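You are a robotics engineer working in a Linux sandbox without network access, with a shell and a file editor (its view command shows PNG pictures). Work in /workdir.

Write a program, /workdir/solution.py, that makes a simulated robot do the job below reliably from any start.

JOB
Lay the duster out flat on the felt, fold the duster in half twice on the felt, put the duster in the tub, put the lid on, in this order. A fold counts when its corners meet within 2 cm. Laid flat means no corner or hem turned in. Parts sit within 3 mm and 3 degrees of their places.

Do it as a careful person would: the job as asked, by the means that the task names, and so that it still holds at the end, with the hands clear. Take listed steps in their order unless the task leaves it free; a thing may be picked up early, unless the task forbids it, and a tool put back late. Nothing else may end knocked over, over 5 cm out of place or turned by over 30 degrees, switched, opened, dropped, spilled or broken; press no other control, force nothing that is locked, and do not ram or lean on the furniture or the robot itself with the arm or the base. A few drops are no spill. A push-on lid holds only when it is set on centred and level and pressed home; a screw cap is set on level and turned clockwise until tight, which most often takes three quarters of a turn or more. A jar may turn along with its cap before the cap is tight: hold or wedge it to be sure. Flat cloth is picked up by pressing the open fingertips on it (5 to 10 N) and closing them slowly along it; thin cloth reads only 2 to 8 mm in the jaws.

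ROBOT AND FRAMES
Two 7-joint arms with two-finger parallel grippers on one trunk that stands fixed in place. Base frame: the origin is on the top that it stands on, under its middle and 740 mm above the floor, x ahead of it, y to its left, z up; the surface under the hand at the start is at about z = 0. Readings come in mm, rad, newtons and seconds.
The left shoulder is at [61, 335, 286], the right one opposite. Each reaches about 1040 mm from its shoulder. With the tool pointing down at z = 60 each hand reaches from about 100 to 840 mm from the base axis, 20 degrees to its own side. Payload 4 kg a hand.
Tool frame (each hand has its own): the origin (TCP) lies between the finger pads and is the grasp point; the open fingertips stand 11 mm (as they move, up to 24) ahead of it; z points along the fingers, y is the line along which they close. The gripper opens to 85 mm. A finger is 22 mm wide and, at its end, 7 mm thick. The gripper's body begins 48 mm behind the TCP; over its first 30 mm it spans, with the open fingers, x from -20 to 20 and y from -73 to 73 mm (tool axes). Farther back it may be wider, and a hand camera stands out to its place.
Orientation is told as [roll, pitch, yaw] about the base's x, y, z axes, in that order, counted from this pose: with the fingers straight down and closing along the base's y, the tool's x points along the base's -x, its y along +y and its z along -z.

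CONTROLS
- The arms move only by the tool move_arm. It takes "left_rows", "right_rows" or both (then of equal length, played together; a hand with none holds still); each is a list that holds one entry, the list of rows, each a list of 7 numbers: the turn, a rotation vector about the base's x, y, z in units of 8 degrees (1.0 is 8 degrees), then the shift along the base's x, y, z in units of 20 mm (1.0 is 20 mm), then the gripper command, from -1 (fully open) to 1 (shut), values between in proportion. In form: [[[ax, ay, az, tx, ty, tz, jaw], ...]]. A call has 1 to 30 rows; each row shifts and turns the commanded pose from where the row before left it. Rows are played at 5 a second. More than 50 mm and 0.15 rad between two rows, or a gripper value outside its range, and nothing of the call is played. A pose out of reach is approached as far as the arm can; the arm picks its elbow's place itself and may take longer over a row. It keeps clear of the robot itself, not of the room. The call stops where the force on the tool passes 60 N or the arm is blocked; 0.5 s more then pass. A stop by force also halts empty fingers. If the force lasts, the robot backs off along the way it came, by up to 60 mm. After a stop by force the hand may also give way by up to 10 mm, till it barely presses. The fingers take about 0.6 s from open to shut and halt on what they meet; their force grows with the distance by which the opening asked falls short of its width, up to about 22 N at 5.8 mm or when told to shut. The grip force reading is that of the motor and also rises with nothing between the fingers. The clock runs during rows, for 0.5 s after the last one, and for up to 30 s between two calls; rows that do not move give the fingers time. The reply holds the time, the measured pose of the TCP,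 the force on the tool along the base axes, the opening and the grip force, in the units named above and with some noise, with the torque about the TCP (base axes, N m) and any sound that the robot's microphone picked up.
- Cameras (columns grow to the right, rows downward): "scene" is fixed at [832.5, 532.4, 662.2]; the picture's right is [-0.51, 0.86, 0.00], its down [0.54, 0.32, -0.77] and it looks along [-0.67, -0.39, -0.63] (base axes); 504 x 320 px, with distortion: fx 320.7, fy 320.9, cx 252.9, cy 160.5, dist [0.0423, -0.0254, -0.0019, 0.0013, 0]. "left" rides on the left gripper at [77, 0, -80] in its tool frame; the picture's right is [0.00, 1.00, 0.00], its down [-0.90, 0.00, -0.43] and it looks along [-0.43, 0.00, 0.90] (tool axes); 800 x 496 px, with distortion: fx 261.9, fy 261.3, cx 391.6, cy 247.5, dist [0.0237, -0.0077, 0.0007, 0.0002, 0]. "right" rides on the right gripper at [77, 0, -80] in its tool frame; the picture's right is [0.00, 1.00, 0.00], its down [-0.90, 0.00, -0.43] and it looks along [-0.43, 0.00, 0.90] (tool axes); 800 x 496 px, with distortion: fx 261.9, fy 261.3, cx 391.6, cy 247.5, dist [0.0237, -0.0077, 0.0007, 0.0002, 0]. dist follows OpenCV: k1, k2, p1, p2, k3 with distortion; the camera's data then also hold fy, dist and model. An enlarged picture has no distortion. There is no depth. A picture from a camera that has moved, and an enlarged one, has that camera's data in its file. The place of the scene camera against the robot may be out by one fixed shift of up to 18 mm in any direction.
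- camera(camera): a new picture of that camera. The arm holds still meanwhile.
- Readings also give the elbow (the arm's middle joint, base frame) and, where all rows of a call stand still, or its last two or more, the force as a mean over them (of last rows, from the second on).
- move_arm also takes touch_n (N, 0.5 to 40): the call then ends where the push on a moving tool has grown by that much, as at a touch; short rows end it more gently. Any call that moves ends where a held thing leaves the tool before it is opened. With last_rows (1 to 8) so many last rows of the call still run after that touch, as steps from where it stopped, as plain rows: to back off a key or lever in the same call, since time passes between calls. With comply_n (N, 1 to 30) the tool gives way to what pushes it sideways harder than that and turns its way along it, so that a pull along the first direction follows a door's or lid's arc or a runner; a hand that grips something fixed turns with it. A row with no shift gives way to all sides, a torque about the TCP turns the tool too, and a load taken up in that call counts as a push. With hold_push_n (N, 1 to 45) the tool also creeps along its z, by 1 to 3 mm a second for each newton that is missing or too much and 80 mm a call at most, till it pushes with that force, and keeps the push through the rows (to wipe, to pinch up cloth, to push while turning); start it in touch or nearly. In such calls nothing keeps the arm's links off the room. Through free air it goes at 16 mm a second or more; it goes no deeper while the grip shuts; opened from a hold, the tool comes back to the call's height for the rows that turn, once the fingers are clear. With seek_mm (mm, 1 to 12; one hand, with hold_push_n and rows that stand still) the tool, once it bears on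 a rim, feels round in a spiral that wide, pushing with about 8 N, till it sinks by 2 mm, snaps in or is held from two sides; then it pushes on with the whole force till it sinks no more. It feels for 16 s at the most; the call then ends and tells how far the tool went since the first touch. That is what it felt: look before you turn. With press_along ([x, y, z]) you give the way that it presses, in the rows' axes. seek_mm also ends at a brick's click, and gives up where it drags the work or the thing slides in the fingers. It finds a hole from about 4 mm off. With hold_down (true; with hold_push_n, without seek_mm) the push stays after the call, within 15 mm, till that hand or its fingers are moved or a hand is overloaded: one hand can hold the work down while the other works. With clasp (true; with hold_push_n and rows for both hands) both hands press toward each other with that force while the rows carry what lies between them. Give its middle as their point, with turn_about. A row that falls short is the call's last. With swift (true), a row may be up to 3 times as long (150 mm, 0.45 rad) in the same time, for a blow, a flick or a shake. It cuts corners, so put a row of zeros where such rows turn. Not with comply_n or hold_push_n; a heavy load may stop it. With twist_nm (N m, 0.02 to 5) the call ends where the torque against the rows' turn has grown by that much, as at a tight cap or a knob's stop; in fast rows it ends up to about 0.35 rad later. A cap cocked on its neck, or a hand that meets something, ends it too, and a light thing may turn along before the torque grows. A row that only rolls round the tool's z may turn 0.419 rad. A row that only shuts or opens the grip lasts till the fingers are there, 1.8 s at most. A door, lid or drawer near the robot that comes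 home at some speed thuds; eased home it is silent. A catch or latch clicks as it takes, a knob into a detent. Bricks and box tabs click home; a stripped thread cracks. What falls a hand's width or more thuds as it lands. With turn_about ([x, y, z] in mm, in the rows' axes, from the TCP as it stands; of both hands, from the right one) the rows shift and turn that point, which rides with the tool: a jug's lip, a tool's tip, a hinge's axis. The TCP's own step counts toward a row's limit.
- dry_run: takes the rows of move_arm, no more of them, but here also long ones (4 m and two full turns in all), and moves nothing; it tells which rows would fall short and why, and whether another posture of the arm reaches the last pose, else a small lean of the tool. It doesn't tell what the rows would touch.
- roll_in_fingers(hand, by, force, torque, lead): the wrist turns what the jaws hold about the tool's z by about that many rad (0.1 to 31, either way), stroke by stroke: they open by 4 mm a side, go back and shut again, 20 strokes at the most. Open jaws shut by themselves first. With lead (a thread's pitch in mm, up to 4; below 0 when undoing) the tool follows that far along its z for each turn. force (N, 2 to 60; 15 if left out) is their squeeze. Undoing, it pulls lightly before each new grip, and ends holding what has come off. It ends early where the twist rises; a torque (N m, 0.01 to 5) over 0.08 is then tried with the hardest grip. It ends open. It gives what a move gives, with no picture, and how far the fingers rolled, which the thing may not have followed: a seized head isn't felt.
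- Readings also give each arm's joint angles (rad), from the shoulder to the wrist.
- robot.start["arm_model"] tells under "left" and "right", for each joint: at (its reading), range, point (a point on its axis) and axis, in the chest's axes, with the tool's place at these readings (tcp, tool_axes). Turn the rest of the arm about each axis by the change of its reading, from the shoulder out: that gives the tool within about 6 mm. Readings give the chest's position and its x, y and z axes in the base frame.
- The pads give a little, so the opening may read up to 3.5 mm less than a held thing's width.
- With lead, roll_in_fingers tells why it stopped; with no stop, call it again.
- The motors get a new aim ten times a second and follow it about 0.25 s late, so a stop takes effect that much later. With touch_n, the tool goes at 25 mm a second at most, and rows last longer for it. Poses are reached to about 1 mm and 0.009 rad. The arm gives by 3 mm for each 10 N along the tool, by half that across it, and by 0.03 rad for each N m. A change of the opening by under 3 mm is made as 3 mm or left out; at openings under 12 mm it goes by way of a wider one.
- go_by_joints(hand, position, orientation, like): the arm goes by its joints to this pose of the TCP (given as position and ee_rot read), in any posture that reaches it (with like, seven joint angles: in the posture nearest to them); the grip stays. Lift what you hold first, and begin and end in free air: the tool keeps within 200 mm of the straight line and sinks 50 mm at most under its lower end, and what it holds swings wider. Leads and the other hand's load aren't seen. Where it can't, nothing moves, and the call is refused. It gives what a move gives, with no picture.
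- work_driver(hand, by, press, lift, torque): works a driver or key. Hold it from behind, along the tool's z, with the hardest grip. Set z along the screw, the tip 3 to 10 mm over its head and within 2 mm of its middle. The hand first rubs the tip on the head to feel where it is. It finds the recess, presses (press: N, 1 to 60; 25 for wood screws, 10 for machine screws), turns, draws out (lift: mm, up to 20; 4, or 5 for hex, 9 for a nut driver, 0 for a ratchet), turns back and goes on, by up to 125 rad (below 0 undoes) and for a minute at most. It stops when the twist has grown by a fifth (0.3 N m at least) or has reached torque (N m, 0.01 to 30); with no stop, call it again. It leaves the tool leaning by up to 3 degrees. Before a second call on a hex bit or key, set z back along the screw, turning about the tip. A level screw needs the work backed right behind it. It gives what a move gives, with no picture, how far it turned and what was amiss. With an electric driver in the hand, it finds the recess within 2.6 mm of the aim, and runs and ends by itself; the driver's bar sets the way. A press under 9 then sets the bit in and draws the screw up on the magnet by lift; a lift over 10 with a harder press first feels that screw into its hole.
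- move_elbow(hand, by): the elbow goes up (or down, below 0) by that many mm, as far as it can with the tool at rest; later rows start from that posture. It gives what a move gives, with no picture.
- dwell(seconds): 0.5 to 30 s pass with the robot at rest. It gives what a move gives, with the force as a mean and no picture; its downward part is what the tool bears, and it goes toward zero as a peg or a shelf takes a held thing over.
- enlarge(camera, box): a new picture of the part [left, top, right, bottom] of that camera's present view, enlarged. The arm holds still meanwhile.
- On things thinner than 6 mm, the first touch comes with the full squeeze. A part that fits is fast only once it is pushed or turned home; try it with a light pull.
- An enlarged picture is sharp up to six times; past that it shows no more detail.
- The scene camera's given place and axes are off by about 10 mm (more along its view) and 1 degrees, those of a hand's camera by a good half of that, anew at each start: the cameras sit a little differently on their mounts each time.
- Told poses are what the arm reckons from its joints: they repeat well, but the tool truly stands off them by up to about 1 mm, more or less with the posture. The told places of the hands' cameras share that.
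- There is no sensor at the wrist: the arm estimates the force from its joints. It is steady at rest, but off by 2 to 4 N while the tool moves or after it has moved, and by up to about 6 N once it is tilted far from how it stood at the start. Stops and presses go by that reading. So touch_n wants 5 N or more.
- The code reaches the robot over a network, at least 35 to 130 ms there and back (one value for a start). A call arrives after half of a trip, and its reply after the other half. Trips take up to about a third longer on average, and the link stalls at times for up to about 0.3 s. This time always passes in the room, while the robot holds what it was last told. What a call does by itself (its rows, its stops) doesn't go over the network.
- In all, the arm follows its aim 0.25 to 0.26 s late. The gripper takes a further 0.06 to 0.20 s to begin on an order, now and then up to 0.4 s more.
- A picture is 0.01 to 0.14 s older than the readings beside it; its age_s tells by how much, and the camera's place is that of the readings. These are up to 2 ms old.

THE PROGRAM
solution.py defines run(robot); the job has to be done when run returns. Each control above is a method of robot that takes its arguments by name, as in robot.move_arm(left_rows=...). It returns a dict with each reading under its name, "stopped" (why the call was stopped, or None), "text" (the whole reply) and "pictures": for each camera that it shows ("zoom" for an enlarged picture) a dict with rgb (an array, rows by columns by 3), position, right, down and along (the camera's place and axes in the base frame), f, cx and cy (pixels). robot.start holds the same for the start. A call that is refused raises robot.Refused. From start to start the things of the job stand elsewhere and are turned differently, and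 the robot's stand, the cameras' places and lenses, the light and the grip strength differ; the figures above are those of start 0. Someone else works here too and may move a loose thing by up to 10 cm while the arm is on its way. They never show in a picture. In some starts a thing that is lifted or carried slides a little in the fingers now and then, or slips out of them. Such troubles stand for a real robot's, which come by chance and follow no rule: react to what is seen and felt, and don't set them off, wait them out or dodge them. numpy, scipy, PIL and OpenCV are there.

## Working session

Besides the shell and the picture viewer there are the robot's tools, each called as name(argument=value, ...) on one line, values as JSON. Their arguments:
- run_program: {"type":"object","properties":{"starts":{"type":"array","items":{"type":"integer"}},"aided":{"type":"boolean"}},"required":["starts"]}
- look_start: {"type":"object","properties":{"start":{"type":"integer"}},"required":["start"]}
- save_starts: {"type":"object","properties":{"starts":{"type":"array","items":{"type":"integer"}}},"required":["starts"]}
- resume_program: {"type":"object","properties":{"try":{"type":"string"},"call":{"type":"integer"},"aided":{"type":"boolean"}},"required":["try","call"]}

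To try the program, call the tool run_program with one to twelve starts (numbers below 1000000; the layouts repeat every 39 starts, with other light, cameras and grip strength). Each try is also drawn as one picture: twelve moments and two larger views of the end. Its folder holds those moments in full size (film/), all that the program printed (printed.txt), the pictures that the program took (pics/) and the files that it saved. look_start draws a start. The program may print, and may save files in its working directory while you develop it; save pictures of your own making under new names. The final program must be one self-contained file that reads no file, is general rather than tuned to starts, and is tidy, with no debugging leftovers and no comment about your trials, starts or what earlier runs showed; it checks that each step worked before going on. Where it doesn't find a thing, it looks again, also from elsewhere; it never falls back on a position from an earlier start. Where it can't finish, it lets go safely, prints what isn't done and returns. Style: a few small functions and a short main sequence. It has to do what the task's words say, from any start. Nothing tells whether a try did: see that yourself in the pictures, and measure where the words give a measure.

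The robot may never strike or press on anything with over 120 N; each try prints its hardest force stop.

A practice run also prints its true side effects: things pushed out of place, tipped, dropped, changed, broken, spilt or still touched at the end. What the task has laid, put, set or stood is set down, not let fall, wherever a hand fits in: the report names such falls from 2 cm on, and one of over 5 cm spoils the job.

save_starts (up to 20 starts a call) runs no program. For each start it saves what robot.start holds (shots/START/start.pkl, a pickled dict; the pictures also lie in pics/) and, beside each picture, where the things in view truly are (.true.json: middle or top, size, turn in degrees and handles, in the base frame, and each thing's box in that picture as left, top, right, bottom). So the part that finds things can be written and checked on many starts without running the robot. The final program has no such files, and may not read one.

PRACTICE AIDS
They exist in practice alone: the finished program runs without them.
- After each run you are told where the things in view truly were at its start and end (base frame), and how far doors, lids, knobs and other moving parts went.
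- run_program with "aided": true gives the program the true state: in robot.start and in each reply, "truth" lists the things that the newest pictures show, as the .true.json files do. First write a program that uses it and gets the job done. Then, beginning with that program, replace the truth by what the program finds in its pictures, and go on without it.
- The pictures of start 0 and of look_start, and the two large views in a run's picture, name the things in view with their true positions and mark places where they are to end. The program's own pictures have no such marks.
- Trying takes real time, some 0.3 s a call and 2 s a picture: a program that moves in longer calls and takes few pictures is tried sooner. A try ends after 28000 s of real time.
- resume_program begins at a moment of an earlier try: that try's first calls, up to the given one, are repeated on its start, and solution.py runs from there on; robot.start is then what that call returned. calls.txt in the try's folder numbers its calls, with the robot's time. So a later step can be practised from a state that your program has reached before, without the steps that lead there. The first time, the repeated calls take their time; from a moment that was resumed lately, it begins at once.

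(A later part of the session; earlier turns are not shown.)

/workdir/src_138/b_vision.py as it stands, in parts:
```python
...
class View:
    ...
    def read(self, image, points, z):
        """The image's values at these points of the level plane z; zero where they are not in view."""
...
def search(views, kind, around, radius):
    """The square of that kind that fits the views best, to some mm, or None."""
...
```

```bash
cd /workdir; for r in 044_start2 045_start2 046_start2 048_start2 049_start2 050_start2 051_start2 052_start2 053_start2 057_start2 058_start2 059_start2 061_start2 062_start2 063_start2 064_start2 065_start2 066_start2 067_start2 068_start2; do echo "== $r"; cut -c1-190 runs/$r/printed.txt | grep -v "^\[.*end t" | head -12; done
```

```text
== 044_start2
[5] B 0.9 l(387,270,0 y-77 l0) r(410,168,0 y-257 l7) -> l(533,272,88 y-75 l0) r(560,171,88 y-255 l7)
[6] B before Ti(141,7,z1) To(151,-1,z2) Bi(-150,-6,z3) Bo(-141,-1,z1) meet [13, 291, 11, 292] 301 [85.1, 29.7]
[27] B pinched Ti(18,74,z1) To(9,66,z1) Bi(-238,64,z3) Bo(-229,68,z1) meet [11, 256, 10, 238] 256 [5.5, 10.8]
[40] B worked Ti(14,73,z1) To(3,67,z1) Bi(-233,64,z3) Bo(-224,68,z1) meet [13, 246, 10, 226] 246 [5.5, 10.3]
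[54] B worked Ti(9,73,z1) To(-2,66,z1) Bi(-228,64,z3) Bo(-219,68,z1) meet [13, 237, 10, 217] 237 [5.5, 10.3]
[66] B worked Ti(4,71,z1) To(-8,66,z1) Bi(-223,64,z3) Bo(-213,69,z1) meet [14, 227, 11, 205] 227 [5.5, 9.2]
[78] B hang Ti(16,47,z210) To(-12,65,z251) Bi(-27,37,z14) Bo(-24,43,z18) meet [53, 201, 8, 234] 239 [2.9, 8.8]
[87] B half Ti(24,33,z23) To(-11,64,z77) Bi(180,46,z1) Bo(168,50,z5) meet [72, 158, 14, 193] 206 [2.9, 8.8]
[98] B down Ti(-56,32,z7) To(-4,63,z2) Bi(77,72,z1) Bo(64,76,z5) meet [61, 139, 14, 69] 139 [2.9, 8.8]
[119] B free Ti(-89,-27,z6) To(13,6,z3) Bi(44,7,z1) Bo(32,14,z5) meet [108, 138, 15, 21] 138 [85.1, 64.0]
== 045_start2
[20] 0 shut top/low [(49, 1), (38, 1)] far [4, 5] 11.2
[25] 0 up top/low [(92, 37), (21, 1)] far [3, 5] 10.8
[44] 0 undone top/low [(63, 2), (-19, 17)] far [19, 21] 64.9
[59] 1 shut top/low [(46, 1), (42, 0)] far [2, 2] 3.3
[64] 1 up top/low [(73, 64), (74, 54)] far [2, 2] 2.9
[82] 1 undone top/low [(-7, 2), (-3, 1)] far [2, 2] 56.1
[100] 2 shut top/low [(35, 1), (41, 24)] far [2, 7] 7.7
[105] 2 up top/low [(61, 62), (105, 1)] far [2, 9] 4.8
[122] 2 undone top/low [(-7, 1), (102, 1)] far [4, 7] 56.1
[141] 3 shut top/low [(39, 16), (45, 12)] far [6, 2] 3.3
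[147] 3 up top/low [(65, 81), (72, 76)] far [6, 2] 2.9
[165] 3 undone top/low [(14, 10), (22, 9)] far [8, 4] 56.1
== 046_start2
[5] B 0.9 l(388,270,0 y-77 l0) r(411,168,0 y-257 l7) -> l(533,272,92 y-75 l0) r(560,171,92 y-255 l7)
[6] B before Ti(141,7,z1) To(151,-1,z2) Bi(-150,-6,z3) Bo(-141,-1,z1) meet [13, 291, 11, 292] 301 [85.1, 29.7]
[25] B pinched Ti(14,74,z0) To(19,66,z1) Bi(-241,62,z3) Bo(-232,68,z1) meet [10, 255, 11, 251] 260 [4.0, 10.8]
[36] B undone Ti(24,76,z1) To(36,70,z1) Bi(-271,62,z3) Bo(-260,68,z1) meet [14, 295, 12, 296] 306 [53.9, 53.9]
[51] B pinched Ti(31,70,z1) To(30,70,z4) Bi(-229,62,z3) Bo(-219,67,z1) meet [3, 261, 12, 249] 261 [7.7, 4.0]
[62] B hang Ti(29,66,z242) To(28,71,z247) Bi(-5,42,z17) Bo(1,59,z35) meet [7, 229, 25, 214] 234 [3.3, 2.4]
[74] B half Ti(29,64,z70) To(27,70,z74) Bi(192,46,z1) Bo(168,64,z6) meet [8, 178, 30, 157] 183 [3.3, 2.4]
[87] B down Ti(31,64,z3) To(29,68,z3) Bi(67,68,z1) Bo(41,85,z6) meet [5, 36, 31, 20] 37 [3.3, 2.4]
[102] B free Ti(-14,-5,z3) To(9,-11,z3) Bi(16,-0,z1) Bo(-11,16,z7) meet [23, 30, 32, 34] 34 [85.1, 53.9]
== 048_start2
[17] A 1.2 r(331,179,0 y-133 l0) l(508,366,0 y-133 l0) -> r(370,265,10 y-165 l0) l(618,333,10 y-165 l0)
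[26] A before T(-146,148,z1) T(-145,-144,z1) B(147,143,z3) B(144,-147,z1) meet [293, 289, 289, 291] 413 [85.1, 0.0]
[53] A pinched T(-128,150,z1) T(-129,-144,z1) B(130,143,z3) B(127,-149,z1) meet [258, 293, 256, 294] 393 [2.4, 2.0]
[68] A hang T(0,145,z28) T(-9,-142,z34) B(4,144,z31) B(5,-148,z28) meet [5, 292, 16, 287] 293 [2.4, 2.0]
[80] A taut T(-1,146,z3) T(-3,-144,z3) B(5,145,z1) B(-1,-147,z4) meet [6, 292, 3, 291] 293 [2.4, 2.0]
[90] A free T(-1,146,z3) T(-3,-144,z3) B(5,145,z1) B(-1,-147,z3) meet [6, 292, 3, 291] 293 [85.1, 18.0]
[91] B 0.5 r(523,186,0 y-255 l0) l(494,293,0 y-75 l0) -> r(548,164,10 y-255 l0) l(519,272,10 y-75 l0)
[92] B before Ti(-145,4,z1) To(-146,-2,z3) Bi(147,-0,z3) Bo(144,-2,z3) meet [6, 292, 3, 291] 293 [85.1, 18.0]
[139] B pinched Ti(-136,6,z1) To(-130,-4,z1) Bi(138,2,z4) Bo(128,-4,z2) meet [11, 273, 11, 258] 273 [3.5, 2.0]
[157] B hang Ti(5,32,z1) To(-16,-29,z30) Bi(17,25,z1) Bo(-5,-27,z27) meet [71, 15, 62, 12] 71 [3.5, 2.0]
[175] B taut Ti(-26,31,z1) To(3,-25,z1) Bi(11,23,z1) Bo(11,-29,z1) meet [63, 38, 52, 9] 71 [4.0, 2.0]
[182] EXC Hitch('the left hand did not get there: None') [('test', 1122), ('fold_x', 1112), ('follow', 411)]
== 049_start2
[105] (0, 52, 10, 4.5, 18, 0) from [291. 292.] uptake [46. 42.] open 8.4 4.0 f 9.8 z 3.1 t 4.9
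[157] (-62, 52, 6, 4.5, 18, 0) from [274. 277.] uptake [35. 29.] open 10.8 10.8 f 4.7 z 2.3 t 4.9
[199] (62, 52, 6, 13, 18, 0) from [260. 275.] uptake [24. 22.] open 10.3 3.3 f 6.0 z 2.4 t 5.0
[234] (-99, 52, 10, 13, 18, 0) from [248. 203.] uptake [-7. 14.] open 4.8 4.8 f 9.7 z 2.0 t 4.9
[273] EXC Hitch('the left hand did not get there: stopped in row 3 (left hand): the held thing left the tool; the commanded pose is now the measured one') [('test', 1108), ('follow', 411)]
== 050_start2
[5] B 0.3 r(521,190,0 y-255 l6) l(495,289,0 y-75 l6) -> r(547,169,10 y-255 l6) l(520,267,10 y-75 l6)
[6] B before Ti(-145,4,z1) To(-146,-2,z3) Bi(147,-1,z3) Bo(144,-2,z3) meet [6, 292, 3, 291] 293 [85.1, 18.0]
[41] B pinched Ti(-130,3,z1) To(-126,-2,z3) Bi(133,2,z4) Bo(123,-2,z2) meet [7, 263, 10, 250] 263 [7.3, 4.8]
[54] B hang Ti(-13,76,z1) To(-29,-51,z31) Bi(47,19,z1) Bo(-4,-44,z25) meet [132, 83, 85, 27] 132 [2.0, 2.0]
[66] B taut Ti(-41,91,z11) To(10,-57,z1) Bi(12,19,z3) Bo(19,-53,z1) meet [158, 91, 72, 10] 158 [2.0, 2.0]
[75] B free Ti(-42,92,z10) To(10,-57,z1) Bi(13,19,z3) Bo(19,-53,z1) meet [158, 91, 72, 11] 158 [85.1, 18.0]
== 051_start2
[5] B 0.3 r(522,190,0 y-255 l6) l(495,289,0 y-75 l6) -> r(547,169,10 y-255 l6) l(520,267,10 y-75 l6)
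[6] B before Ti(-145,4,z1) To(-146,-2,z3) Bi(147,-0,z3) Bo(144,-2,z3) meet [6, 292, 3, 291] 293 [85.1, 18.0]
[49] B pinched Ti(-114,-1,z1) To(-115,-6,z2) Bi(117,4,z2) Bo(113,3,z2) meet [5, 231, 4, 228] 232 [4.8, 4.4]
[66] B hang Ti(-8,-7,z47) To(-6,-19,z47) Bi(7,16,z31) Bo(8,10,z43) meet [12, 32, 14, 32] 40 [3.5, 3.3]
[84] B taut Ti(-1,-10,z1) To(2,-21,z2) Bi(-10,20,z1) Bo(9,11,z1) meet [12, 31, 21, 33] 43 [3.5, 3.3]
[101] B free Ti(-2,-10,z1) To(1,-21,z2) Bi(-10,21,z1) Bo(11,10,z1) meet [11, 31, 24, 32] 43 [85.1, 18.0]
== 052_start2
[6] B 0.3 r(523,183,0 y-255 l4) l(492,302,0 y-75 l4) -> r(550,159,10 y-255 l4) l(517,277,10 y-75 l4)
[8] B before Ti(-145,4,z1) To(-146,-2,z3) Bi(147,-0,z3) Bo(144,-2,z3) meet [6, 292, 3, 291] 293 [85.1, 18.0]
[53] B pinched Ti(-115,5,z1) To(-112,-0,z3) Bi(116,-2,z3) Bo(110,-2,z3) meet [6, 231, 6, 222] 231 [4.0, 2.9]
[77] B hang Ti(-13,-1,z45) To(-15,-11,z47) Bi(18,19,z12) Bo(10,-7,z45) meet [10, 49, 43, 25] 56 [3.5, 2.9]
[98] B taut Ti(6,-4,z1) To(5,-10,z2) Bi(-26,19,z1) Bo(15,-5,z2) meet [5, 40, 48, 11] 48 [4.0, 2.9]
[107] B free Ti(6,-5,z1) To(6,-10,z3) Bi(-26,19,z1) Bo(14,-5,z2) meet [5, 40, 47, 10] 47 [85.1, 18.0]
== 053_start2
[5] B 0.3 r(523,185,0 y-255 l4) l(492,302,0 y-75 l4) -> r(549,160,10 y-255 l4) l(517,276,10 y-75 l4)
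[6] B before Ti(-145,4,z1) To(-146,-2,z3) Bi(147,-0,z3) Bo(144,-2,z3) meet [6, 292, 3, 291] 293 [85.1, 18.0]
[40] B pinched Ti(-134,3,z1) To(-132,-2,z4) Bi(136,0,z4) Bo(131,-1,z3) meet [6, 270, 6, 263] 270 [4.8, 2.4]
[81] B pinched Ti(-126,3,z1) To(-123,-2,z4) Bi(130,2,z4) Bo(119,-2,z1) meet [6, 255, 12, 241] 255 [2.9, 6.4]
[101] B hang Ti(-12,-4,z37) To(-11,-13,z41) Bi(14,13,z8) Bo(9,3,z28) meet [10, 42, 23, 29] 49 [2.9, 2.9]
[123] B taut Ti(6,-3,z2) To(8,-9,z2) Bi(-22,15,z6) Bo(8,-3,z1) meet [6, 33, 35, 6] 38 [2.9, 2.9]
[135] B free Ti(6,-3,z2) To(8,-9,z3) Bi(-21,15,z7) Bo(7,-3,z1) meet [6, 33, 34, 7] 39 [85.1, 18.0]
== 057_start2
[12] A 0.9 l(322,365,0 y-224 l7) r(513,184,0 y-224 l0) -> l(349,338,10 y-225 l7) r(536,153,10 y-225 l0)
[60] EXC Hitch('the duster slipped out of the fingers') [('test', 1181), ('fold_x', 1121), ('follow', 402)]
== 058_start2
[11] A 1.2 r(331,179,0 y-133 l0) l(508,366,0 y-133 l0) -> r(530,131,10 y-75 l0) l(462,379,10 y-75 l0)
[77] A free T(-4,-145,z4) T(-2,148,z2) B(2,-149,z1) B(4,146,z1) meet [8, 293, 7, 295] 297 [84.7, 18.0]
[77] WAY 15.371565700970203 ['i', 'o', 'o', 'i'] 23
[77] B 0.7 r(422,93,0 y-209 l7) l(523,128,0 y-164 l14) -> r(357,354,0 y-119 l13) l(466,367,0 y-164 l7)
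[78] B before Ti(-296,-1,z1) To(-292,-8,z4) Bi(-1,3,z1) Bo(1,-3,z2) max 297 [18.0, 84.7]
[103] B pinched Ti(-279,9,z1) To(-266,17,z7) Bi(-3,5,z1) Bo(-3,-1,z2) max 276 [3.3, 8.8]
[114] EXC Hitch('the right hand did not get there: None') [('test', 1183), ('fold_t', 1168), ('follow', 411)]
== 059_start2
[62] EXC NameError("name 'SAVED' is not defined") [('test', 1154), ('restore', 1070)]
== 061_start2
[75] laid Bi(130,139,z2) Bo(127,159,z1) Ti(163,132,z2) To(149,139,z1) max 45
[139] push0 Bi(120,136,z3) Bo(124,159,z3) Ti(127,135,z2) To(127,139,z10) max 24
[147] left0 Bi(131,137,z1) Bo(125,160,z2) Ti(158,134,z6) To(148,138,z5) max 42
[180] push1 Bi(133,133,z10) Bo(126,134,z1) Ti(160,132,z4) To(148,135,z10) max 35
[187] left1 Bi(134,136,z1) Bo(126,153,z1) Ti(161,132,z3) To(150,136,z4) max 41
[191] end Bi(134,136,z1) Bo(126,153,z1) Ti(161,132,z3) To(150,137,z4) max 41
== 062_start2
[47] (27, 10, 6, 0.04, 12, 0) r18.0[(-2,1),(2,4)] l84.7[(1,1),(-1,2)] | r3.5[(20,0),(23,15)] l2.4[(15,0),(24,1)] | r2.0[(4,1),(24,48)] l2.4[(18,24),(25,34)] | r49.3[(-1,1),(12,10)] l49.5[(9,
[86] (23, 10, 6, 0.04, 12, 0) r49.3[(-7,1),(7,10)] l49.5[(-1,1),(1,1)] | r2.9[(14,0),(19,17)] l9.7[(15,1),(18,26)] | r2.0[(-3,2),(20,48)] l3.3[(20,34),(20,59)] | r45.5[(-5,2),(6,7)] l45.1[(8
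[127] (31, 10, 6, 0.04, 12, 0) r45.5[(-5,2),(5,7)] l45.1[(7,1),(-7,16)] | r2.9[(27,12),(28,20)] l9.9[(23,10),(22,32)] | r2.4[(29,43),(28,52)] l9.7[(25,37),(24,64)] | r53.2[(12,6),(5,16)] l52
[170] (27, 10, 6, 0, 12, 0) r53.2[(2,6),(-2,16)] l52.8[(3,2),(-3,21)] | r3.3[(25,8),(24,27)] l9.7[(19,1),(21,27)] | r3.3[(22,38),(23,57)] l9.7[(9,1),(21,59)] | r49.3[(8,1),(21,7)] l48.8[(3,1
[219] (32, 10, 6, 0.04, 0, 0.785) r49.3[(7,1),(-7,7)] l48.8[(3,1),(-3,18)] | r4.8[(27,0),(28,9)] l2.4[(29,1),(28,11)] | r3.5[(29,26),(29,42)] l2.4[(31,35),(31,45)] | r54.3[(25,1),(13,8)] l53
[276] (50, 10, 6, 0.03, 12, 0) r54.3[(-14,1),(14,8)] l53.9[(7,1),(-7,12)] | r7.9[(30,0),(44,15)] l3.3[(47,14),(42,53)] | r4.8[(28,24),(47,48)] l3.3[(47,48),(42,87)] | r71.9[(25,9),(23,16)] l
== 063_start2
[4] B 4.9 r(339,363,0 y-119 l7) l(457,368,0 y-164 l15) -> r(424,98,0 y-209 l17) l(526,151,0 y-164 l11)
[6] B before Ti(-293,8,z1) To(-295,1,z2) Bi(2,3,z1) Bo(-2,-3,z4) max 297 [18.0, 84.7]
[34] B pinched Ti(-295,14,z4) To(-282,27,z12) Bi(-8,8,z1) Bo(-14,3,z3) max 287 [2.0, 3.5]
[48] B over Ti(-172,91,z23) To(-143,24,z102) Bi(-8,8,z1) Bo(-14,3,z3) max 185 [2.0, 3.3]
[61] B down Ti(-107,76,z7) To(-8,22,z20) Bi(-2,11,z1) Bo(-5,7,z6) max 124 [2.0, 4.0]
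[71] B free Ti(-111,76,z8) To(-10,28,z38) Bi(-3,10,z1) Bo(-7,6,z4) max 126 [24.0, 24.0]
[113] B pressed Ti(-110,75,z8) To(1,30,z23) Bi(-3,10,z1) Bo(-7,6,z4) max 125 [0.0, 24.0]
[147] B crimped2.4 Ti(-115,79,z7) To(-11,53,z23) Bi(-8,15,z2) Bo(-13,14,z8) max 124 [42.5, 24.0]
== 064_start2
[8] B 2.2 r(423,101,0 y16 l12) l(524,130,0 y-164 l5) -> r(366,298,104 y15 l12) l(467,325,104 y-165 l5)
[12] B before Ti(296,-0,z1) To(292,-6,z4) Bi(1,3,z1) Bo(-1,-3,z2) max 297 [18.0, 84.7]
[37] B pinched Ti(1,-19,z3) To(2,-16,z13) Bi(-243,-17,z1) Bo(-243,-23,z2) max 245 [2.9, 4.0]
[51] B hang Ti(1,-20,z270) To(1,-16,z280) Bi(-3,29,z5) Bo(-2,-22,z18) max 279 [2.9, 3.3]
[62] B half Ti(1,-19,z103) To(1,-16,z112) Bi(187,30,z1) Bo(186,-27,z3) max 222 [2.9, 3.3]
[74] B down Ti(1,-18,z7) To(1,-15,z16) Bi(33,3,z1) Bo(23,-54,z3) max 58 [2.9, 3.3]
[83] B free Ti(-20,12,z1) To(-6,12,z2) Bi(9,28,z1) Bo(-9,-28,z3) max 58 [49.9, 50.4]
== 065_start2
[4] B 0.1 r(394,212,0 y-74 l0) l(492,256,0 y-164 l17)
[27] B pinched Ti(-148,1,z1) To(-126,-7,z2) Bi(140,8,z2) Bo(133,-1,z5) max 288 [2.0, 2.4]
[45] B hang Ti(18,38,z1) To(-33,-35,z114) Bi(19,24,z1) Bo(-4,-26,z40) max 144 [2.0, 2.4]
[64] B taut Ti(-33,36,z1) To(12,-21,z4) Bi(13,23,z1) Bo(8,-38,z1) max 84 [2.0, 2.4]
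[78] B free Ti(-33,35,z2) To(9,-19,z4) Bi(14,23,z1) Bo(9,-39,z1) max 85 [26.0, 85.1]
== 066_start2
[0] EXC NameError("name 'SAVED' is not defined") [('test', 1121), ('restore', 1070)]
== 067_start2
[7] plan 2.3 r(379,224,0 y16 l11) l(498,258,0 y-164 l4)
[15] before To(-144,1,z4) Ti(-148,8,z1) Bo(149,6,z2) Bi(147,12,z1) adj 295 max 297 [60.5, 46.0]
[45] pinched To(-141,17,z3) Ti(-145,20,z1) Bo(147,21,z2) Bi(146,24,z1) adj 291 max 292 [60.5, 4.0]
[51] up40 To(-134,21,z3) Ti(-137,25,z1) Bo(142,23,z2) Bi(141,26,z1) adj 278 max 279 [60.5, 3.5]
[59] up75 To(-113,31,z3) Ti(-116,35,z1) Bo(112,32,z2) Bi(111,35,z1) adj 228 max 229 [60.5, 3.5]
[68] up110 To(-85,40,z2) Ti(-89,44,z1) Bo(66,33,z2) Bi(65,36,z1) adj 154 max 155 [60.5, 3.5]
== 068_start2
[7] plan 2.3 r(386,226,0 y16 l12) l(498,258,0 y-164 l5)
[18] before To(-144,1,z4) Ti(-148,8,z1) Bo(149,6,z2) Bi(147,12,z1) adj 295 max 297 [60.5, 46.0]
[51] up To(-136,24,z3) Ti(-139,29,z1) Bo(142,23,z2) Bi(140,27,z1) adj 279 max 281 [60.5, 2.9]
[165] shut To(-107,9,z3) Ti(-112,12,z1) Bo(119,11,z2) Bi(118,14,z1) adj 230 max 231 [4.4, 2.9]
[183] hang To(-4,3,z49) Ti(-7,-2,z41) Bo(5,-2,z40) Bi(5,0,z40) adj 13 max 13 [3.5, 2.9]
[199] taut To(-2,-3,z7) Ti(-5,-4,z4) Bo(18,4,z4) Bi(-10,3,z6) adj 28 max 28 [3.5, 2.9]
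[215] free To(-5,-4,z6) Ti(-4,-4,z3) Bo(19,3,z7) Bi(-9,5,z5) adj 28 max 28 [17.6, 85.1]
[215] WAY 105.37156570097028 ['Ti', 'To', 'Bo', 'Bi'] 28
```

```bash
cd /workdir; cat dev/t3_.py dev/t4_.py dev/t5_.py; for r in $(ls runs | grep -E "^0(69|7[0-6])_"); do echo "== $r"; cut -c1-170 runs/$r/printed.txt | grep -v "^\[.*end t" | head -16; done
```

```text
def lay_path(held,ahead,middle,way,stops):
    end,turn=middle+way*62,np.angle(way/ahead); start,above=middle_of(held),end+way*stops[0][0]; top=stops[0][1]
    return [carried(held,start+(above-start)*sh,turn*sh,z) for sh,z in ((0,100),(0,top),(0.5,top))]+[carried(held,end+way*s,turn,z) for s,z in stops]
def ridge_fold(b,S,PR):
    A=b.arms; P=S.plan(PR['ins'],PR.get('want')); H,SP=S.H,S.P; V=PR.get('V',1)
    P={h:p._replace(at=p.at-S.u*PR.get('bias',0)) for h,p in P.items()}
    A.jaws.update({H:PR['wh'],SP:PR['ws']}); b.go({h:backed_off(p,70) for h,p in P.items()})
    if V: S.st('before',at=S.hem)
    A.follow([{H:backed_off(P[H],PR['hover'])}],20)
    land(b,{SP:P[SP]}); A.rub({SP:0},0,PR['F'],6)
    P[SP]=P[SP]._replace(at=A.pose(SP).at)
    mv(b,[{SP:P[SP]._replace(z=PR['up'],at=P[SP].at-S.s*PR['pull'])}],15)
    shut(b,H,PR['half'])
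    mv(b,[{SP:P[SP]._replace(z=PR['hover']+PR['low'])}],15)
    shut(b,H); S.st('shut',at=S.hem)
    if V: own(b,H,'shut',(290,180,490,330))
    held={H:P[H]._replace(at=A.pose(H).at),SP:P[SP]._replace(at=P[SP].at+S.s*PR['out'])}
    path=lay_path(held,S.u,S.middle,S.way,PR['lay'])
    path=[{h:p._replace(z=max(4,p.z-PR['low']*(h==H))) for h,p in stop.items()} for stop in path]
    A.follow(path[:4],25); S.st('hang',(middle_of(A.poses()),330,100),S.way)
    k=4
    for j in PR.get('looks',()):
        A.follow(path[k:4+j],PR['step']); k=4+j; S.st(f'lay{j}',(middle_of(A.poses())-S.way*30,330,50),S.way)
    A.follow(path[k:],PR['step']); S.st('taut',None,S.way)
    A.set_jaws(HANDS,18); A.follow([raised(A.poses(),70)],25); b.duster=S.middle; ring=b.outline(); S.st('free',(ring.mean(),260,10),S.way)
    log('WAY',np.degrees(np.angle(S.way)),S.N,b.robot.n,out=True); return ring
def test(spy,b):
    restore(spy,b,0,0); ring=b.outline(); A=b.arms
    S=Strip(b,ring,np.exp(1j*np.radians(WAY)),NM); ridge_fold(b,S,PR)
LAY=((-215,160),(-205,125),(-140,100),(-75,65),(-25,28),(0,14))
def packet_frame(ring,way):
    q=quad_of(ring); k=np.argmax(along((q+np.roll(q,-1))/2-q.mean(),way)); q=np.roll(q,-k)
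    return q,-1j*unit(q[1]-q[0])
def tow_path(held,ahead,tub,way,stops,lean):
    (h,p),=held.items(); turn=np.angle(way/ahead); top=stops[0][1]
    lay=[Pose(tub.at+way*s,z,p.yaw+turn,lean) for s,z in stops]
    return [{h:q} for q in [between(p,lay[0],sh)._replace(z=z) for sh,z in ((0,top/2),(0.15,top),(0.6,top))]+lay]
def tow_plans(b,grip,stops):
    plans=[]
    for h,side in product(HANDS,(1j,-1j)):
        yaw=wound(h,grip.at,np.angle(grip.inward*side))
        c0,p=b.stance(h,Pose(grip.at,0,yaw,0j),SIDE_LEAN*np.exp(1j*yaw))
        for way,pitch,roll in product(b.tub.axis*QUARTERS,(0.2,0.4,0.6,0,-0.2),(0,0.15,-0.15,0.3,-0.3)) if c0<OUT else ():
            path=tow_path({h:p},-grip.inward,b.tub,way,stops,way*complex(pitch,roll))
            cost=c0+max(b.strain(h,path[k][h],in_tub=k<0) for k in (2,3,-1))+3*(pitch-0.3)**2+25*roll**2+abs(np.angle(-way/grip.inward))/2+abs(middle_of(path[3])-grip.at)/300
            plans.append((cost,{h:p},way,way*complex(pitch,roll)))
    return sorted(plans,key=cost_of)
def test(spy,b):
    restore(spy,b,0,0); ring=b.outline(); A=b.arms; O=22-28j
    q,ahead=packet_frame(ring,np.exp(1j*np.radians(WAY))); D,W=PR['D'],PR['D']+PR['out']
    C=tc(b)@[1,1j,0]; sp=1j*ahead*np.sign(along(ring.mean()-C.mean(),1j*ahead))
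    grip=Grip(q[:2].mean()-ahead*(D-W/2)+sp*PR['side'],-ahead)
    cost,P,way,lean=tow_plans(b,grip,PR['stops'])[0]; h,=P; P=touching(P); P={h:P[h]._replace(lean=P[h].lean-ahead*PR['tilt'])}
    log('plan',round(cost,1),fmts(P),np.degrees(np.angle(way)),out=True)
    def st(t,w,pic=None):
        if pic: snap(b,t,pic[0]+O,*pic[1:])
        else: b.robot.camera(camera='scene')
        C=tc(b); Z=C@[1,1j,0]; Q=(Z-Z.mean())/w
        log(t,' '.join(f"{N[i]}({Q[i].real:.0f},{Q[i].imag:.0f},z{C[i,2]:.0f})" for i in np.argsort(N)[::-1]),'adj',max(meet(b.robot)[:4]),'max',max(meet(b.robot)),A.state[h+'_opening'],np.round((Z.mean()-b.tub.at)/way),b.robot.truth.get('tub',{}).get('centre'),out=True)
    pinch(b,P,W,PR['F'],{h:-ahead*(W/2-2)*PR['creep']},()); st('pinched',ahead,(ring.mean(),220,10))
    held={h:P[h]._replace(at=A.pose(h).at,lean=P[h].lean+ahead*PR['tilt'])}; path=tow_path(held,ahead,b.tub,way,PR['stops'],lean)
    A.follow(path[:4],25); st('hang',way,(middle_of(A.poses([h])),330,100))
    k=PR['look']; A.follow(path[4:4+k],20); st('rim',way,(b.tub.at-way*30,330,50))
    A.follow(path[4+k:],15); st('down',way,(b.tub.at,300,20))
    A.set_jaws([h],PR['open']); A.follow([raised(A.poses([h]),90)],20); st('free',way,(b.tub.at,300,20))
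    v=b.look_down(b.tub.at,285,b.tub.axis); K[0]+=1; cv2.imwrite(f'x{K[0]:02d}_top.png',v.rgb[...,::-1].astype(np.uint8))
STOPS=((-150,170),(-135,140),(-70,110),(-10,80),(30,58),(48,35),(52,16))
STOPS2=((-140,155),(-125,125),(-70,100),(-25,72),(5,52),(20,30),(22,16))
def packet_frame(ring,way):
    q=quad_of(ring); k=np.argmax(along((q+np.roll(q,-1))/2-q.mean(),way)); q=np.roll(q,-k)
    return q,-1j*unit(q[1]-q[0])
def test(spy,b):
    restore(spy,b,0,0); ring=b.outline(); A=b.arms; O=22-28j
    q,ahead=packet_frame(ring,np.exp(1j*np.radians(WAY))); c=ring.mean()
    C=tc(b)@[1,1j,0]; sp=1j*ahead*np.sign(along(c-C.mean(),1j*ahead)); edge=q[:2].mean()+sp*PR['side']
    def st(t,pic=None):
        if pic: snap(b,t,pic[0]+O,*pic[1:])
        else: b.robot.camera(camera='scene')
        C=tc(b); Z=C@[1,1j,0]; Q=(Z-Z.mean())/ahead
        log(t,' '.join(f"{N[i]}({Q[i].real:.0f},{Q[i].imag:.0f},z{C[i,2]:.0f})" for i in np.argsort(N)[::-1]),'adj',max(meet(b.robot)[:4]),'max',max(meet(b.robot)),[A.state[h+'_opening'] for h in HANDS],np.round((Z.mean()-c)/ahead),out=True)
    if PR['two']:
        grips=[Grip(edge-ahead*PR['ins'],1j*ahead),Grip(edge-ahead*PR['two'],1j*ahead)]
        cost,P=min([steady_stances(b,[held],99) for held in holds_of(grips) if list(held)[1]=='left'],key=cost_of); a,h=P; P=touching(P)
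        log(round(cost,1),fmts(P),out=True)
        A.jaws.update({a:PR['w'],h:PR['wh']}); b.go({k:backed_off(p,70) for k,p in P.items()}); A.follow([{h:backed_off(P[h],PR['hover'])}],20)
        land(b,{a:P[a]}); A.rub({a:0},0,PR['F'],6); P[a]=P[a]._replace(at=A.pose(a).at); st('pinched')
        mv(b,[{a:P[a]._replace(z=PR['up'])}],15); st('up',(c,260,20))
        A.jaws[h]=0; mv(b,[{a:P[a]._replace(z=PR['up']+1)},{a:P[a]._replace(z=PR['up'])}]*2,15); st('shut',(c,260,20))
        A.jaws[a]=30; mv(b,[{a:P[a]._replace(z=PR['up']+1)},{a:P[a]._replace(z=PR['up'])}]*2+[{a:backed_off(P[a],130)._replace(at=P[a].at+ahead*90)}],20); p=P[h]
    else:
        cost,P=[e for e in pinch_stances(b,[Grip(edge-ahead*PR['ins'],1j*ahead)]) if 'left' in e[1]][0]; h,=P
        pinch(b,P,PR['w'],PR['F'],{h:0},()); st('pinched',(c,260,10)); p=P[h]._replace(at=A.pose(h).at)
        mv(b,[{h:p._replace(z=60)}],15); st('z60',(c,260,30))
    mv(b,[{h:p._replace(z=140)}],15); st('z140',(c,300,90))
    if PR['two']: mv(b,[{h:p._replace(z=45)}],12); st('z45',(c,260,20)); mv(b,[{h:p._replace(z=12)}],12)
    else:
        mv(b,[{h:p._replace(z=z,at=p.at+ahead*s) for _ in (0,)} for s,z in ((-40,130),(0,70))],15); st('z70',(c,260,30)); mv(b,[{h:p._replace(z=12,at=p.at+ahead*20)}],12)
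    st('down',(c,260,10)); A.set_jaws([h],50); A.follow([raised(A.poses([h]),90)],20); st('free',(c,260,10))
== 069_start2
[7] plan 2.3 r(383,225,0 y16 l12) l(498,258,0 y-164 l5)
[18] before To(-144,1,z4) Ti(-148,8,z1) Bo(149,6,z2) Bi(147,12,z1) adj 295 max 297 [56.1, 46.0]
[259] shut To(-114,5,z3) Ti(-116,6,z1) Bo(117,-0,z2) Bi(117,3,z1) adj 234 max 234 [4.0, 3.5]
[281] hang To(-8,3,z39) Ti(-7,-3,z34) Bo(7,-3,z31) Bi(8,3,z30) adj 18 max 18 [4.0, 3.5]
[294] lay2 To(-3,-1,z3) Ti(-0,-3,z2) Bo(6,-1,z1) Bi(-3,5,z1) adj 11 max 11 [4.0, 3.5]
[304] lay3 To(-3,-1,z4) Ti(-0,-3,z1) Bo(6,-1,z1) Bi(-2,5,z1) adj 10 max 10 [4.0, 3.5]
[315] taut To(-0,-1,z5) Ti(0,-3,z3) Bo(2,-0,z1) Bi(-2,4,z2) adj 7 max 7 [4.0, 3.5]
[329] free To(-1,-1,z5) Ti(-0,-3,z3) Bo(3,-0,z1) Bi(-2,4,z1) adj 8 max 8 [18.0, 85.1]
[329] WAY 105.37156570097028 ['Ti', 'To', 'Bo', 'Bi'] 32
== 070_start2
[6] plan 0.3 r(523,186,0 y-255 l5) l(491,303,0 y-75 l5)
[11] before To(-144,4,z3) Ti(-143,10,z1) Bo(147,4,z3) Bi(149,5,z3) adj 292 max 293 [56.1, 46.4]
[168] shut To(-129,14,z4) Ti(-132,17,z1) Bo(131,12,z4) Bi(132,11,z3) adj 264 max 264 [3.3, 4.0]
[192] hang To(-10,-2,z21) Ti(-9,6,z15) Bo(9,-2,z19) Bi(10,-2,z14) adj 21 max 21 [3.3, 4.0]
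[211] taut To(-1,-4,z11) Ti(-7,9,z14) Bo(8,-3,z3) Bi(-0,-2,z2) adj 18 max 23 [4.0, 4.0]
[223] free To(-0,-1,z3) Ti(-8,7,z5) Bo(8,-4,z4) Bi(0,-2,z2) adj 13 max 20 [18.0, 85.1]
[223] WAY 15.371565700970203 ['To', 'Ti', 'Bi', 'Bo'] 28
== 071_start2
[281] plan 1.4 l(412,304,0 y-169 l2) 45.83812250158252
[299] pinched To(-1,0,z5) Ti(-0,3,z2) Bo(2,1,z1) Bi(-2,-5,z1) adj 8 max 8 8.4 (-503+62j)
[316] hang To(-17,6,z53) Ti(-12,12,z55) Bo(14,-7,z24) Bi(14,-11,z22) adj 48 max 48 3.3 (-148+60j)
[325] rim To(10,7,z54) Ti(16,12,z49) Bo(-12,-8,z34) Bi(-14,-11,z35) adj 41 max 41 3.3 (-105+77j)
[333] down To(11,6,z7) Ti(17,15,z5) Bo(-12,-8,z6) Bi(-15,-13,z7) adj 43 max 43 3.3 (-63+67j)
[340] free To(11,8,z7) Ti(17,15,z5) Bo(-12,-8,z6) Bi(-15,-14,z7) adj 43 max 43 22.4 (-63+67j)
== 072_start2
[4] plan 1.9 l(426,188,0 y-172 l2) -44.16187749841749
[21] pinched To(0,-2,z21) Ti(-4,-4,z19) Bo(6,-3,z4) Bi(-2,9,z6) adj 18 max 18 6.4 (-68-486j) [768.0, 477.0, 25.0]
[33] hang To(16,62,z174) Ti(14,59,z169) Bo(-40,-58,z6) Bi(10,-64,z1) adj 214 max 214 5.3 (-134-113j) [768.0, 477.0, 25.0]
[41] rim To(80,55,z93) Ti(78,52,z88) Bo(-95,-48,z4) Bi(-63,-58,z1) adj 222 max 222 5.3 (-84-109j) [768.0, 477.0, 25.0]
[47] down To(110,32,z37) Ti(107,27,z32) Bo(-120,-25,z1) Bi(-97,-35,z1) adj 239 max 239 5.3 (-59-80j) [768.0, 477.0, 25.0]
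[52] free To(116,27,z6) Ti(110,24,z5) Bo(-125,-19,z1) Bi(-101,-32,z1) adj 246 max 246 30.4 (-56-83j) [768.0, 477.0, 25.0]
== 073_start2
[41] pinched To(3,0,z5) Ti(2,2,z2) Bo(-1,1,z1) Bi(-3,-4,z1) adj 8 max 8 [6.4, 18.0] (-51+72j)
[48] z60 To(8,-5,z4) Ti(8,-3,z3) Bo(-7,7,z1) Bi(-9,2,z2) adj 19 max 19 [2.4, 18.0] (-24+72j)
[54] z140 To(-1,7,z67) Ti(0,6,z58) Bo(4,-8,z4) Bi(-3,-6,z10) adj 65 max 65 [2.4, 18.0] (28+46j)
[61] z70 To(24,15,z4) Ti(21,-2,z1) Bo(-18,-3,z1) Bi(-27,-10,z1) adj 48 max 56 [2.4, 18.0] (3+54j)
[67] down To(11,25,z1) Ti(34,7,z1) Bo(-16,-11,z1) Bi(-29,-21,z1) adj 69 max 69 [2.9, 18.0] (-4+63j)
[76] free To(8,26,z1) Ti(34,10,z1) Bo(-15,-13,z1) Bi(-27,-24,z1) adj 70 max 70 [49.5, 18.0] (-6+65j)
== 074_start2
[4] plan 1.4 l(414,293,0 y-169 l3) 45.83812250158252
[31] pinched To(-1,1,z6) Ti(-0,4,z3) Bo(3,-0,z1) Bi(-2,-4,z1) adj 8 max 8 7.3 (-505+61j) [768.0, 477.0, 25.0]
[45] hang To(-7,-4,z47) Ti(-8,3,z48) Bo(8,1,z39) Bi(7,1,z46) adj 18 max 19 4.4 (-150+62j) [768.0, 477.0, 25.0]
[53] rim To(-5,-4,z36) Ti(-1,2,z36) Bo(2,2,z26) Bi(3,-0,z32) adj 13 max 13 4.4 (-111+72j) [768.0, 477.0, 25.0]
[61] down To(-2,-6,z10) Ti(3,2,z9) Bo(-1,3,z5) Bi(0,1,z6) adj 10 max 10 4.4 (-77+71j) [768.0, 477.0, 25.0]
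[68] free To(-2,-6,z10) Ti(3,2,z9) Bo(-1,3,z5) Bi(0,1,z6) adj 10 max 10 30.4 (-77+71j) [768.0, 477.0, 25.0]
== 075_start2
[3]   folded? 297 1 n4 len 147 wid 303 way 15 [8, 293, 7, 295, 297, 291]
[109]   folded? 148 1 n26 len 152 wid 159 way 105 [2, 4, 6, 7, 2, 7]
[165] in tub [43, 18, 15, 34, 46, 13] 37
[211] EXC Hitch('no hand gets to look there') [('test', 1314), ('put_lid_on', 1164), ('measure', 606), ('look_down', 1237), ('look_down', 600), ('view_from', 572)]
== 076_start2
[96] before To(-70,70,z5) Ti(-70,71,z3) Bo(-69,70,z1) Bi(-73,66,z1) max 7 60.5 69.9 2.7 (-0.17+0.02j)
[96] EXC NameError("name 'land' is not defined") [('test', 1319)]
```

```bash
cd /workdir; for b in $(ls runs | cut -c1-3 | sort | uniq -c | awk '$1>2 && $2>=77{print $2}'); do echo "== batch $b"; for r in runs/${b}_*; do grep -hE "folded\? (148|297 1)" $r/log.txt 2>/dev/null | python3 -c "
import sys,re
o=[]
for l in sys.stdin:
    m=re.search(r'folded\? (\d+) (\d).*?\[(\d+(?:, \d+){5})\]',l)
    if m:
        v=sorted(map(int,m.group(3).split(',')))
        o.append(f's({v[0]},{v[1]})' if m.group(1)=='297' else f'P{v[-1]}'+'*'*int(m.group(2)))
if o: print('$r'[10:],' '.join(o))
"; done; done
```

```text
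== batch 080
tart10 s(6,21) s(5,23) s(5,23) P19* P19* P22
== batch 093
== batch 096
tart10 s(9,32) P48
tart6 s(7,16) P104
== batch 097
tart14 s(11,13) s(6,10) P82
tart17 s(11,13) P16*
tart9 s(14,21)
== batch 098
tart39 s(6,10) s(6,10) s(6,10) P21*
tart41 s(9,10) P18* P16* P19
tart46 s(11,19) P27*
tart51 s(18,21) P30* P32 s(16,18) P74
tart53 s(8,28) P87
tart55 s(13,15) P58* P58
tart56 s(5,8) P51
tart59 s(10,11) P36* P33
tart60 s(18,20) P52
tart61 s(10,14) P29* P29
== batch 132
tart104 s(2,8) P28*
tart112 s(9,10)
tart80 s(9,10) P90
tart83 s(3,7) s(7,9) s(8,10) s(8,11) P44
tart92 s(5,7) P18*
tart98 s(4,22) P15* P15* P15*
== batch 138
tart119 s(6,12) P33 s(11,13) P82
tart122 s(5,18) P40
tart126 s(6,9) s(6,9) s(6,9) P20
tart129 s(9,14) P74 s(12,19) P34
tart134 s(3,30) s(18,20)
tart136 s(20,54) P76 s(9,16) P38 s(9,13) P70
tart137 s(5,8) s(5,8) s(5,8) P21*
tart143 s(7,9) P46 s(11,14) P39 s(9,15) P75
tart145 s(8,13) P92
tart148 s(7,19) P112 s(6,7) P17*
```

```bash
cd /workdir; for d in src_080 src_098 src_108 src_121 src_131; do echo "=========== $d"; python3 - <<E
import re,glob
s=''.join(open(f).read() for f in sorted(glob.glob('/workdir/$d/[a-f]_*.py')))
for m in re.finditer(r'^def (take_crease|take_ridge|raise_ridge|fold_again|ridge\w*|pinch_crease|crease_holds|pinch_ridge)\(.*?(?=^\S)',s,re.S|re.M): print(m.group(0).rstrip())
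E
done
```

```text
=========== src_080
def take_ridge(bench, poses):
    """Pinches the folded edge and lifts it, which raises both layers as a ridge between the other hand's fingers."""
    arms, (at_hems, at_fold) = bench.arms, poses
    held = {at_hems: backed_off(poses[at_hems], 5)}
    arms.follow([held], 20)
    pinch(bench, {at_fold: poses[at_fold]}, 7)
    lifter, inward = as_reached(bench, poses)[at_fold], unit(poses[at_hems].at - poses[at_fold].at)
    arms.follow([{at_fold: lifter._replace(at=lifter.at + 4 * inward, z=40)}], 15)
    arms.set_jaws([at_hems], 14)
    held[at_fold] = lifter._replace(z=16)
    arms.follow([held], 15)
    arms.set_jaws([at_hems], 0)
    if not arms.holds(at_hems):
        raise Hitch('the ridge was missed')
    held[at_fold] = held[at_fold]._replace(at=lifter.at - 2 * inward)
    return held
def fold_again(bench, ring, to_crease):
    """Lifts the doubled duster across its middle and lays it down fourfold; returns the way to the new crease."""
    quad = facing(ring, -to_crease)
    across, hems = 1j * unit(quad[1] - quad[0]), quad[:2].mean()
    fold = hems + across * along(quad[2:].mean() - hems, across)
    crease = [Grip(hems + 18 * across, 1j * across), Grip(fold - 8 * across, 1j * across)]
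    spots = fold_spots(bench, HALF, lambda middle, way: stowing_plan(bench, Grip(middle + 52 * way, -way), ROUGH_LEANS)[0])
    poses, *lay = best_fold(bench, [crease], spots)
    hover(bench, poses, (RIDGE_WIDTH, CREASE_WIDTH), fold_path(poses, *lay), ring)
    lay_crease(bench, take_ridge(bench, poses), *lay)
    return lay[-1]
=========== src_098
def pinch_crease(bench, poses):
    pinch(bench, poses, 9)
    return {hand: pose._replace(at=bench.arms.pose(hand).at) for hand, pose in poses.items()}
def take_ridge(bench, poses):
    """Pinches the folded edge and lifts it, which raises both layers as a ridge between the other hand's fingers."""
    arms, (at_hems, at_fold) = bench.arms, poses
    lifter = pinch_crease(bench, {at_fold: poses[at_fold]})[at_fold]
    held, inward = {at_hems: skimming(poses[at_hems])}, unit(poses[at_hems].at - poses[at_fold].at)
    arms.follow([held], 20)
    arms.follow([{at_fold: lifter._replace(at=lifter.at + 4 * inward, z=44)}], 15)
    arms.set_jaws([at_hems], 13)
    held[at_fold] = lifter._replace(z=held[at_hems].z + 6)
    arms.follow([held], 15)
    arms.set_jaws([at_hems], 0)
    if not arms.holds(at_hems):
        raise Hitch('the ridge was missed')
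    held[at_fold] = held[at_fold]._replace(at=lifter.at - 2 * inward)
    return held
def fold_again(bench, ring, to_crease):
    """Lifts the doubled duster across its middle and lays it down fourfold; returns the way to the new crease."""
    quad = facing(ring, -to_crease)
    across, hems = 1j * unit(quad[1] - quad[0]), quad[:2].mean()
    fold = hems + across * along(quad[2:].mean() - hems, across)
    crease = [Grip(fold - 102 * across, 1j * across), Grip(fold - 8 * across, 1j * across)]
    spots = fold_spots(bench, HALF + 30, lambda middle, way: stowing_plan(bench, Grip(middle + 52 * way, -way), ROUGH_LEANS)[0])
    poses, *lay = best_fold(bench, [crease], spots)
    poses = shifted(poses, -2 * lay[0])
    hover(bench, poses, (RIDGE_WIDTH, CREASE_WIDTH), fold_path(poses, *lay), ring)
    lay_crease(bench, take_ridge(bench, poses), *lay)
    return lay[-1]
=========== src_108
def crease_holds(fold, across):
    """The holds across the doubled duster, at its hems and at this point of its folded edge."""
    grips = [Grip(fold - 102 * across, 1j * across), Grip(fold - 8 * across, 1j * across)]
    return list(product(holds_of(grips, (0.3, -0.13)), (1j * across, -1j * across)))
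def pinch_crease(bench, poses):
    pinch(bench, poses, 9)
    return {hand: pose._replace(at=bench.arms.pose(hand).at) for hand, pose in poses.items()}
def take_ridge(bench, poses):
    """Pinches the folded edge and lifts it, which raises both layers as a ridge between the other hand's fingers."""
    arms, (at_hems, at_fold) = bench.arms, poses
    lifter = pinch_crease(bench, {at_fold: poses[at_fold]})[at_fold]
    held, inward = {at_hems: skimming(poses[at_hems])}, unit(poses[at_hems].at - poses[at_fold].at)
    arms.follow([held], 20)
    arms.follow([{at_fold: lifter._replace(at=lifter.at + 4 * inward, z=44)}], 15)
    arms.set_jaws([at_hems], 13)
    held[at_fold] = lifter._replace(z=held[at_hems].z + 6)
    arms.follow([held], 15)
    arms.set_jaws([at_hems], 0)
    if not arms.holds(at_hems):
        raise Hitch('the ridge was missed')
    held[at_fold] = held[at_fold]._replace(at=lifter.at - 2 * inward)
    return held
def fold_again(bench, ring, to_crease):
    """Lifts the doubled duster across its middle and lays it down fourfold; returns the way to the new crease."""
    quad = facing(ring, -to_crease)
    across, hems = 1j * unit(quad[1] - quad[0]), quad[:2].mean()
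    spots = fold_spots(bench, HALF + 30, -140, lambda middle, way: stowing_plan(bench, Grip(middle + 52 * way, -way), ROUGH_LEANS)[0])
    poses, *lay = best_fold(bench, crease_holds(hems + across * along(quad[2:].mean() - hems, across), across), CREASE_LAY, spots)
    poses = shifted(poses, -2 * lay[0])
    hover(bench, poses, (RIDGE_WIDTH, CREASE_WIDTH), fold_path(poses, *lay), ring)
    path, bench.duster = fold_path(take_ridge(bench, poses), *lay), lay[-2]
    bench.arms.follow(path[:4], 25)
    bench.arms.follow(path[4:], 20)
    release_crease(bench)
    return lay[-1]
=========== src_121
def crease_holds(fold, across):
    """The holds across the doubled duster, at its hems and at this point of its folded edge."""
    grips = [Grip(fold - HIN * across, 1j * across), Grip(fold - LIN * across, 1j * across)]
    return list(product(holds_of(grips, (0.3, -0.13)), (1j * across, -1j * across)))
def pinch_crease(bench, poses):
    pinch(bench, poses, 9)
    return {hand: pose._replace(at=bench.arms.pose(hand).at) for hand, pose in poses.items()}
def take_ridge(bench, poses):
    """Pinches the folded edge and lifts it, which raises both layers as a ridge between the other hand's fingers."""
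    arms, (at_hems, at_fold) = bench.arms, poses
    lifter = pinch_crease(bench, {at_fold: poses[at_fold]})[at_fold]
    held, inward = {at_hems: skimming(poses[at_hems])}, unit(poses[at_hems].at - poses[at_fold].at)
    arms.follow([held], 20)
    arms.follow([{at_fold: lifter._replace(at=lifter.at + LMOVE * inward, z=LZ)}], 15)
    arms.set_jaws([at_hems], 13)
    held[at_fold] = lifter._replace(z=held[at_hems].z + 6)
    arms.follow([held], 15)
    arms.set_jaws([at_hems], 0)
    if not arms.holds(at_hems):
        raise Hitch('the ridge was missed')
    held[at_fold] = held[at_fold]._replace(at=lifter.at - 2 * inward)
    return held
def fold_again(bench, ring, to_crease):
    """Lifts the doubled duster across its middle and lays it down fourfold; returns the way to the new crease."""
    quad = facing(ring, -to_crease)
    across, hems = 1j * unit(quad[1] - quad[0]), quad[:2].mean()
    spots = fold_spots(bench, HALF + 30, -140, lambda middle, way: stowing_plan(bench, Grip(middle + 52 * way, -way), ROUGH_LEANS)[0])
    poses, *lay = best_fold(bench, crease_holds(hems + across * along(quad[2:].mean() - hems, across), across), CREASE_LAY, spots)
    poses = shifted(poses, -2 * lay[0])
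    hover(bench, poses, (RIDGE_WIDTH, NIP_WIDTH), fold_path(poses, *lay), ring)
    path, bench.duster = fold_path(take_ridge(bench, poses), *lay), lay[-2]
    bench.arms.follow(path[:4], 25)
    bench.arms.follow(path[4:], 20)
    release_crease(bench)
    return lay[-1]
=========== src_131
def crease_holds(hems, fold):
    """The holds across the doubled duster, at these points of its hems and of its folded edge."""
    across = unit(fold - hems)
    grips = [Grip(hems + 8 * across, 1j * across), Grip(fold - 8 * across, 1j * across)]
    return list(product(holds_of(grips, (0, -0.22)), (1j * across, -1j * across)))
def take_crease(bench, poses, ahead, width):
    """Pinches up a loop of the doubled duster; at the hems the jaws must read both layers, or the inner one would fall out."""
    arms, (at_hems, _) = bench.arms, poses
    pinch(bench, poses, 8, [ahead * (width / 2 - 2)] * 2)
    if not TWO_LAYERS[0] - 0.4 * (bench.hitches > 1) < arms.state[at_hems + '_opening'] < TWO_LAYERS[1]:
        wipe_off(bench, width + 6)
        raise Hitch('the pinch missed a layer')
    return {hand: pose._replace(at=arms.pose(hand).at) for hand, pose in poses.items()}
def fold_again(bench, ring, to_crease):
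    """Lifts the doubled duster across its middle and lays it down fourfold; returns the ways to its first and second crease."""
    quad = facing(ring, -to_crease)
    across, (width, shift) = 1j * unit(quad[1] - quad[0]), CREASE_PINCHES[bench.hitches % len(CREASE_PINCHES)]
    depths = along(ring - quad[:2].mean(), across)[abs(along(ring - quad.mean(), 1j * across)) < 26]
    hems, fold = (quad.mean() + across * (depths[side].mean() - along(quad.mean() - quad[0], across)) for side in (depths < 60, depths > 60))

    def to_first(way):
        return 1j * way * np.sign(along(1j * way, across) or 1)

    def onward(middle, way):
        return stowing_plan(bench, middle + 72 * (way + to_first(way)), to_first(way), way, ROUGH_LEANS)[0]
    poses, *lay = best_fold(bench, crease_holds(hems, fold), CREASE_LAY, fold_spots(bench, HALF + 30, -140, onward))
    poses = shifted(poses, -shift * lay[0])
    hover(bench, poses, [width] * 2, fold_path(poses, *lay), ring)
    path, bench.duster = fold_path(take_crease(bench, poses, lay[0], width), *lay), lay[-2]
    bench.arms.follow(path[:4], 25)
    bench.arms.follow(path[4:], 20)
    release_crease(bench)
    return [across * lay[-1] / lay[0], lay[-1]]
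```

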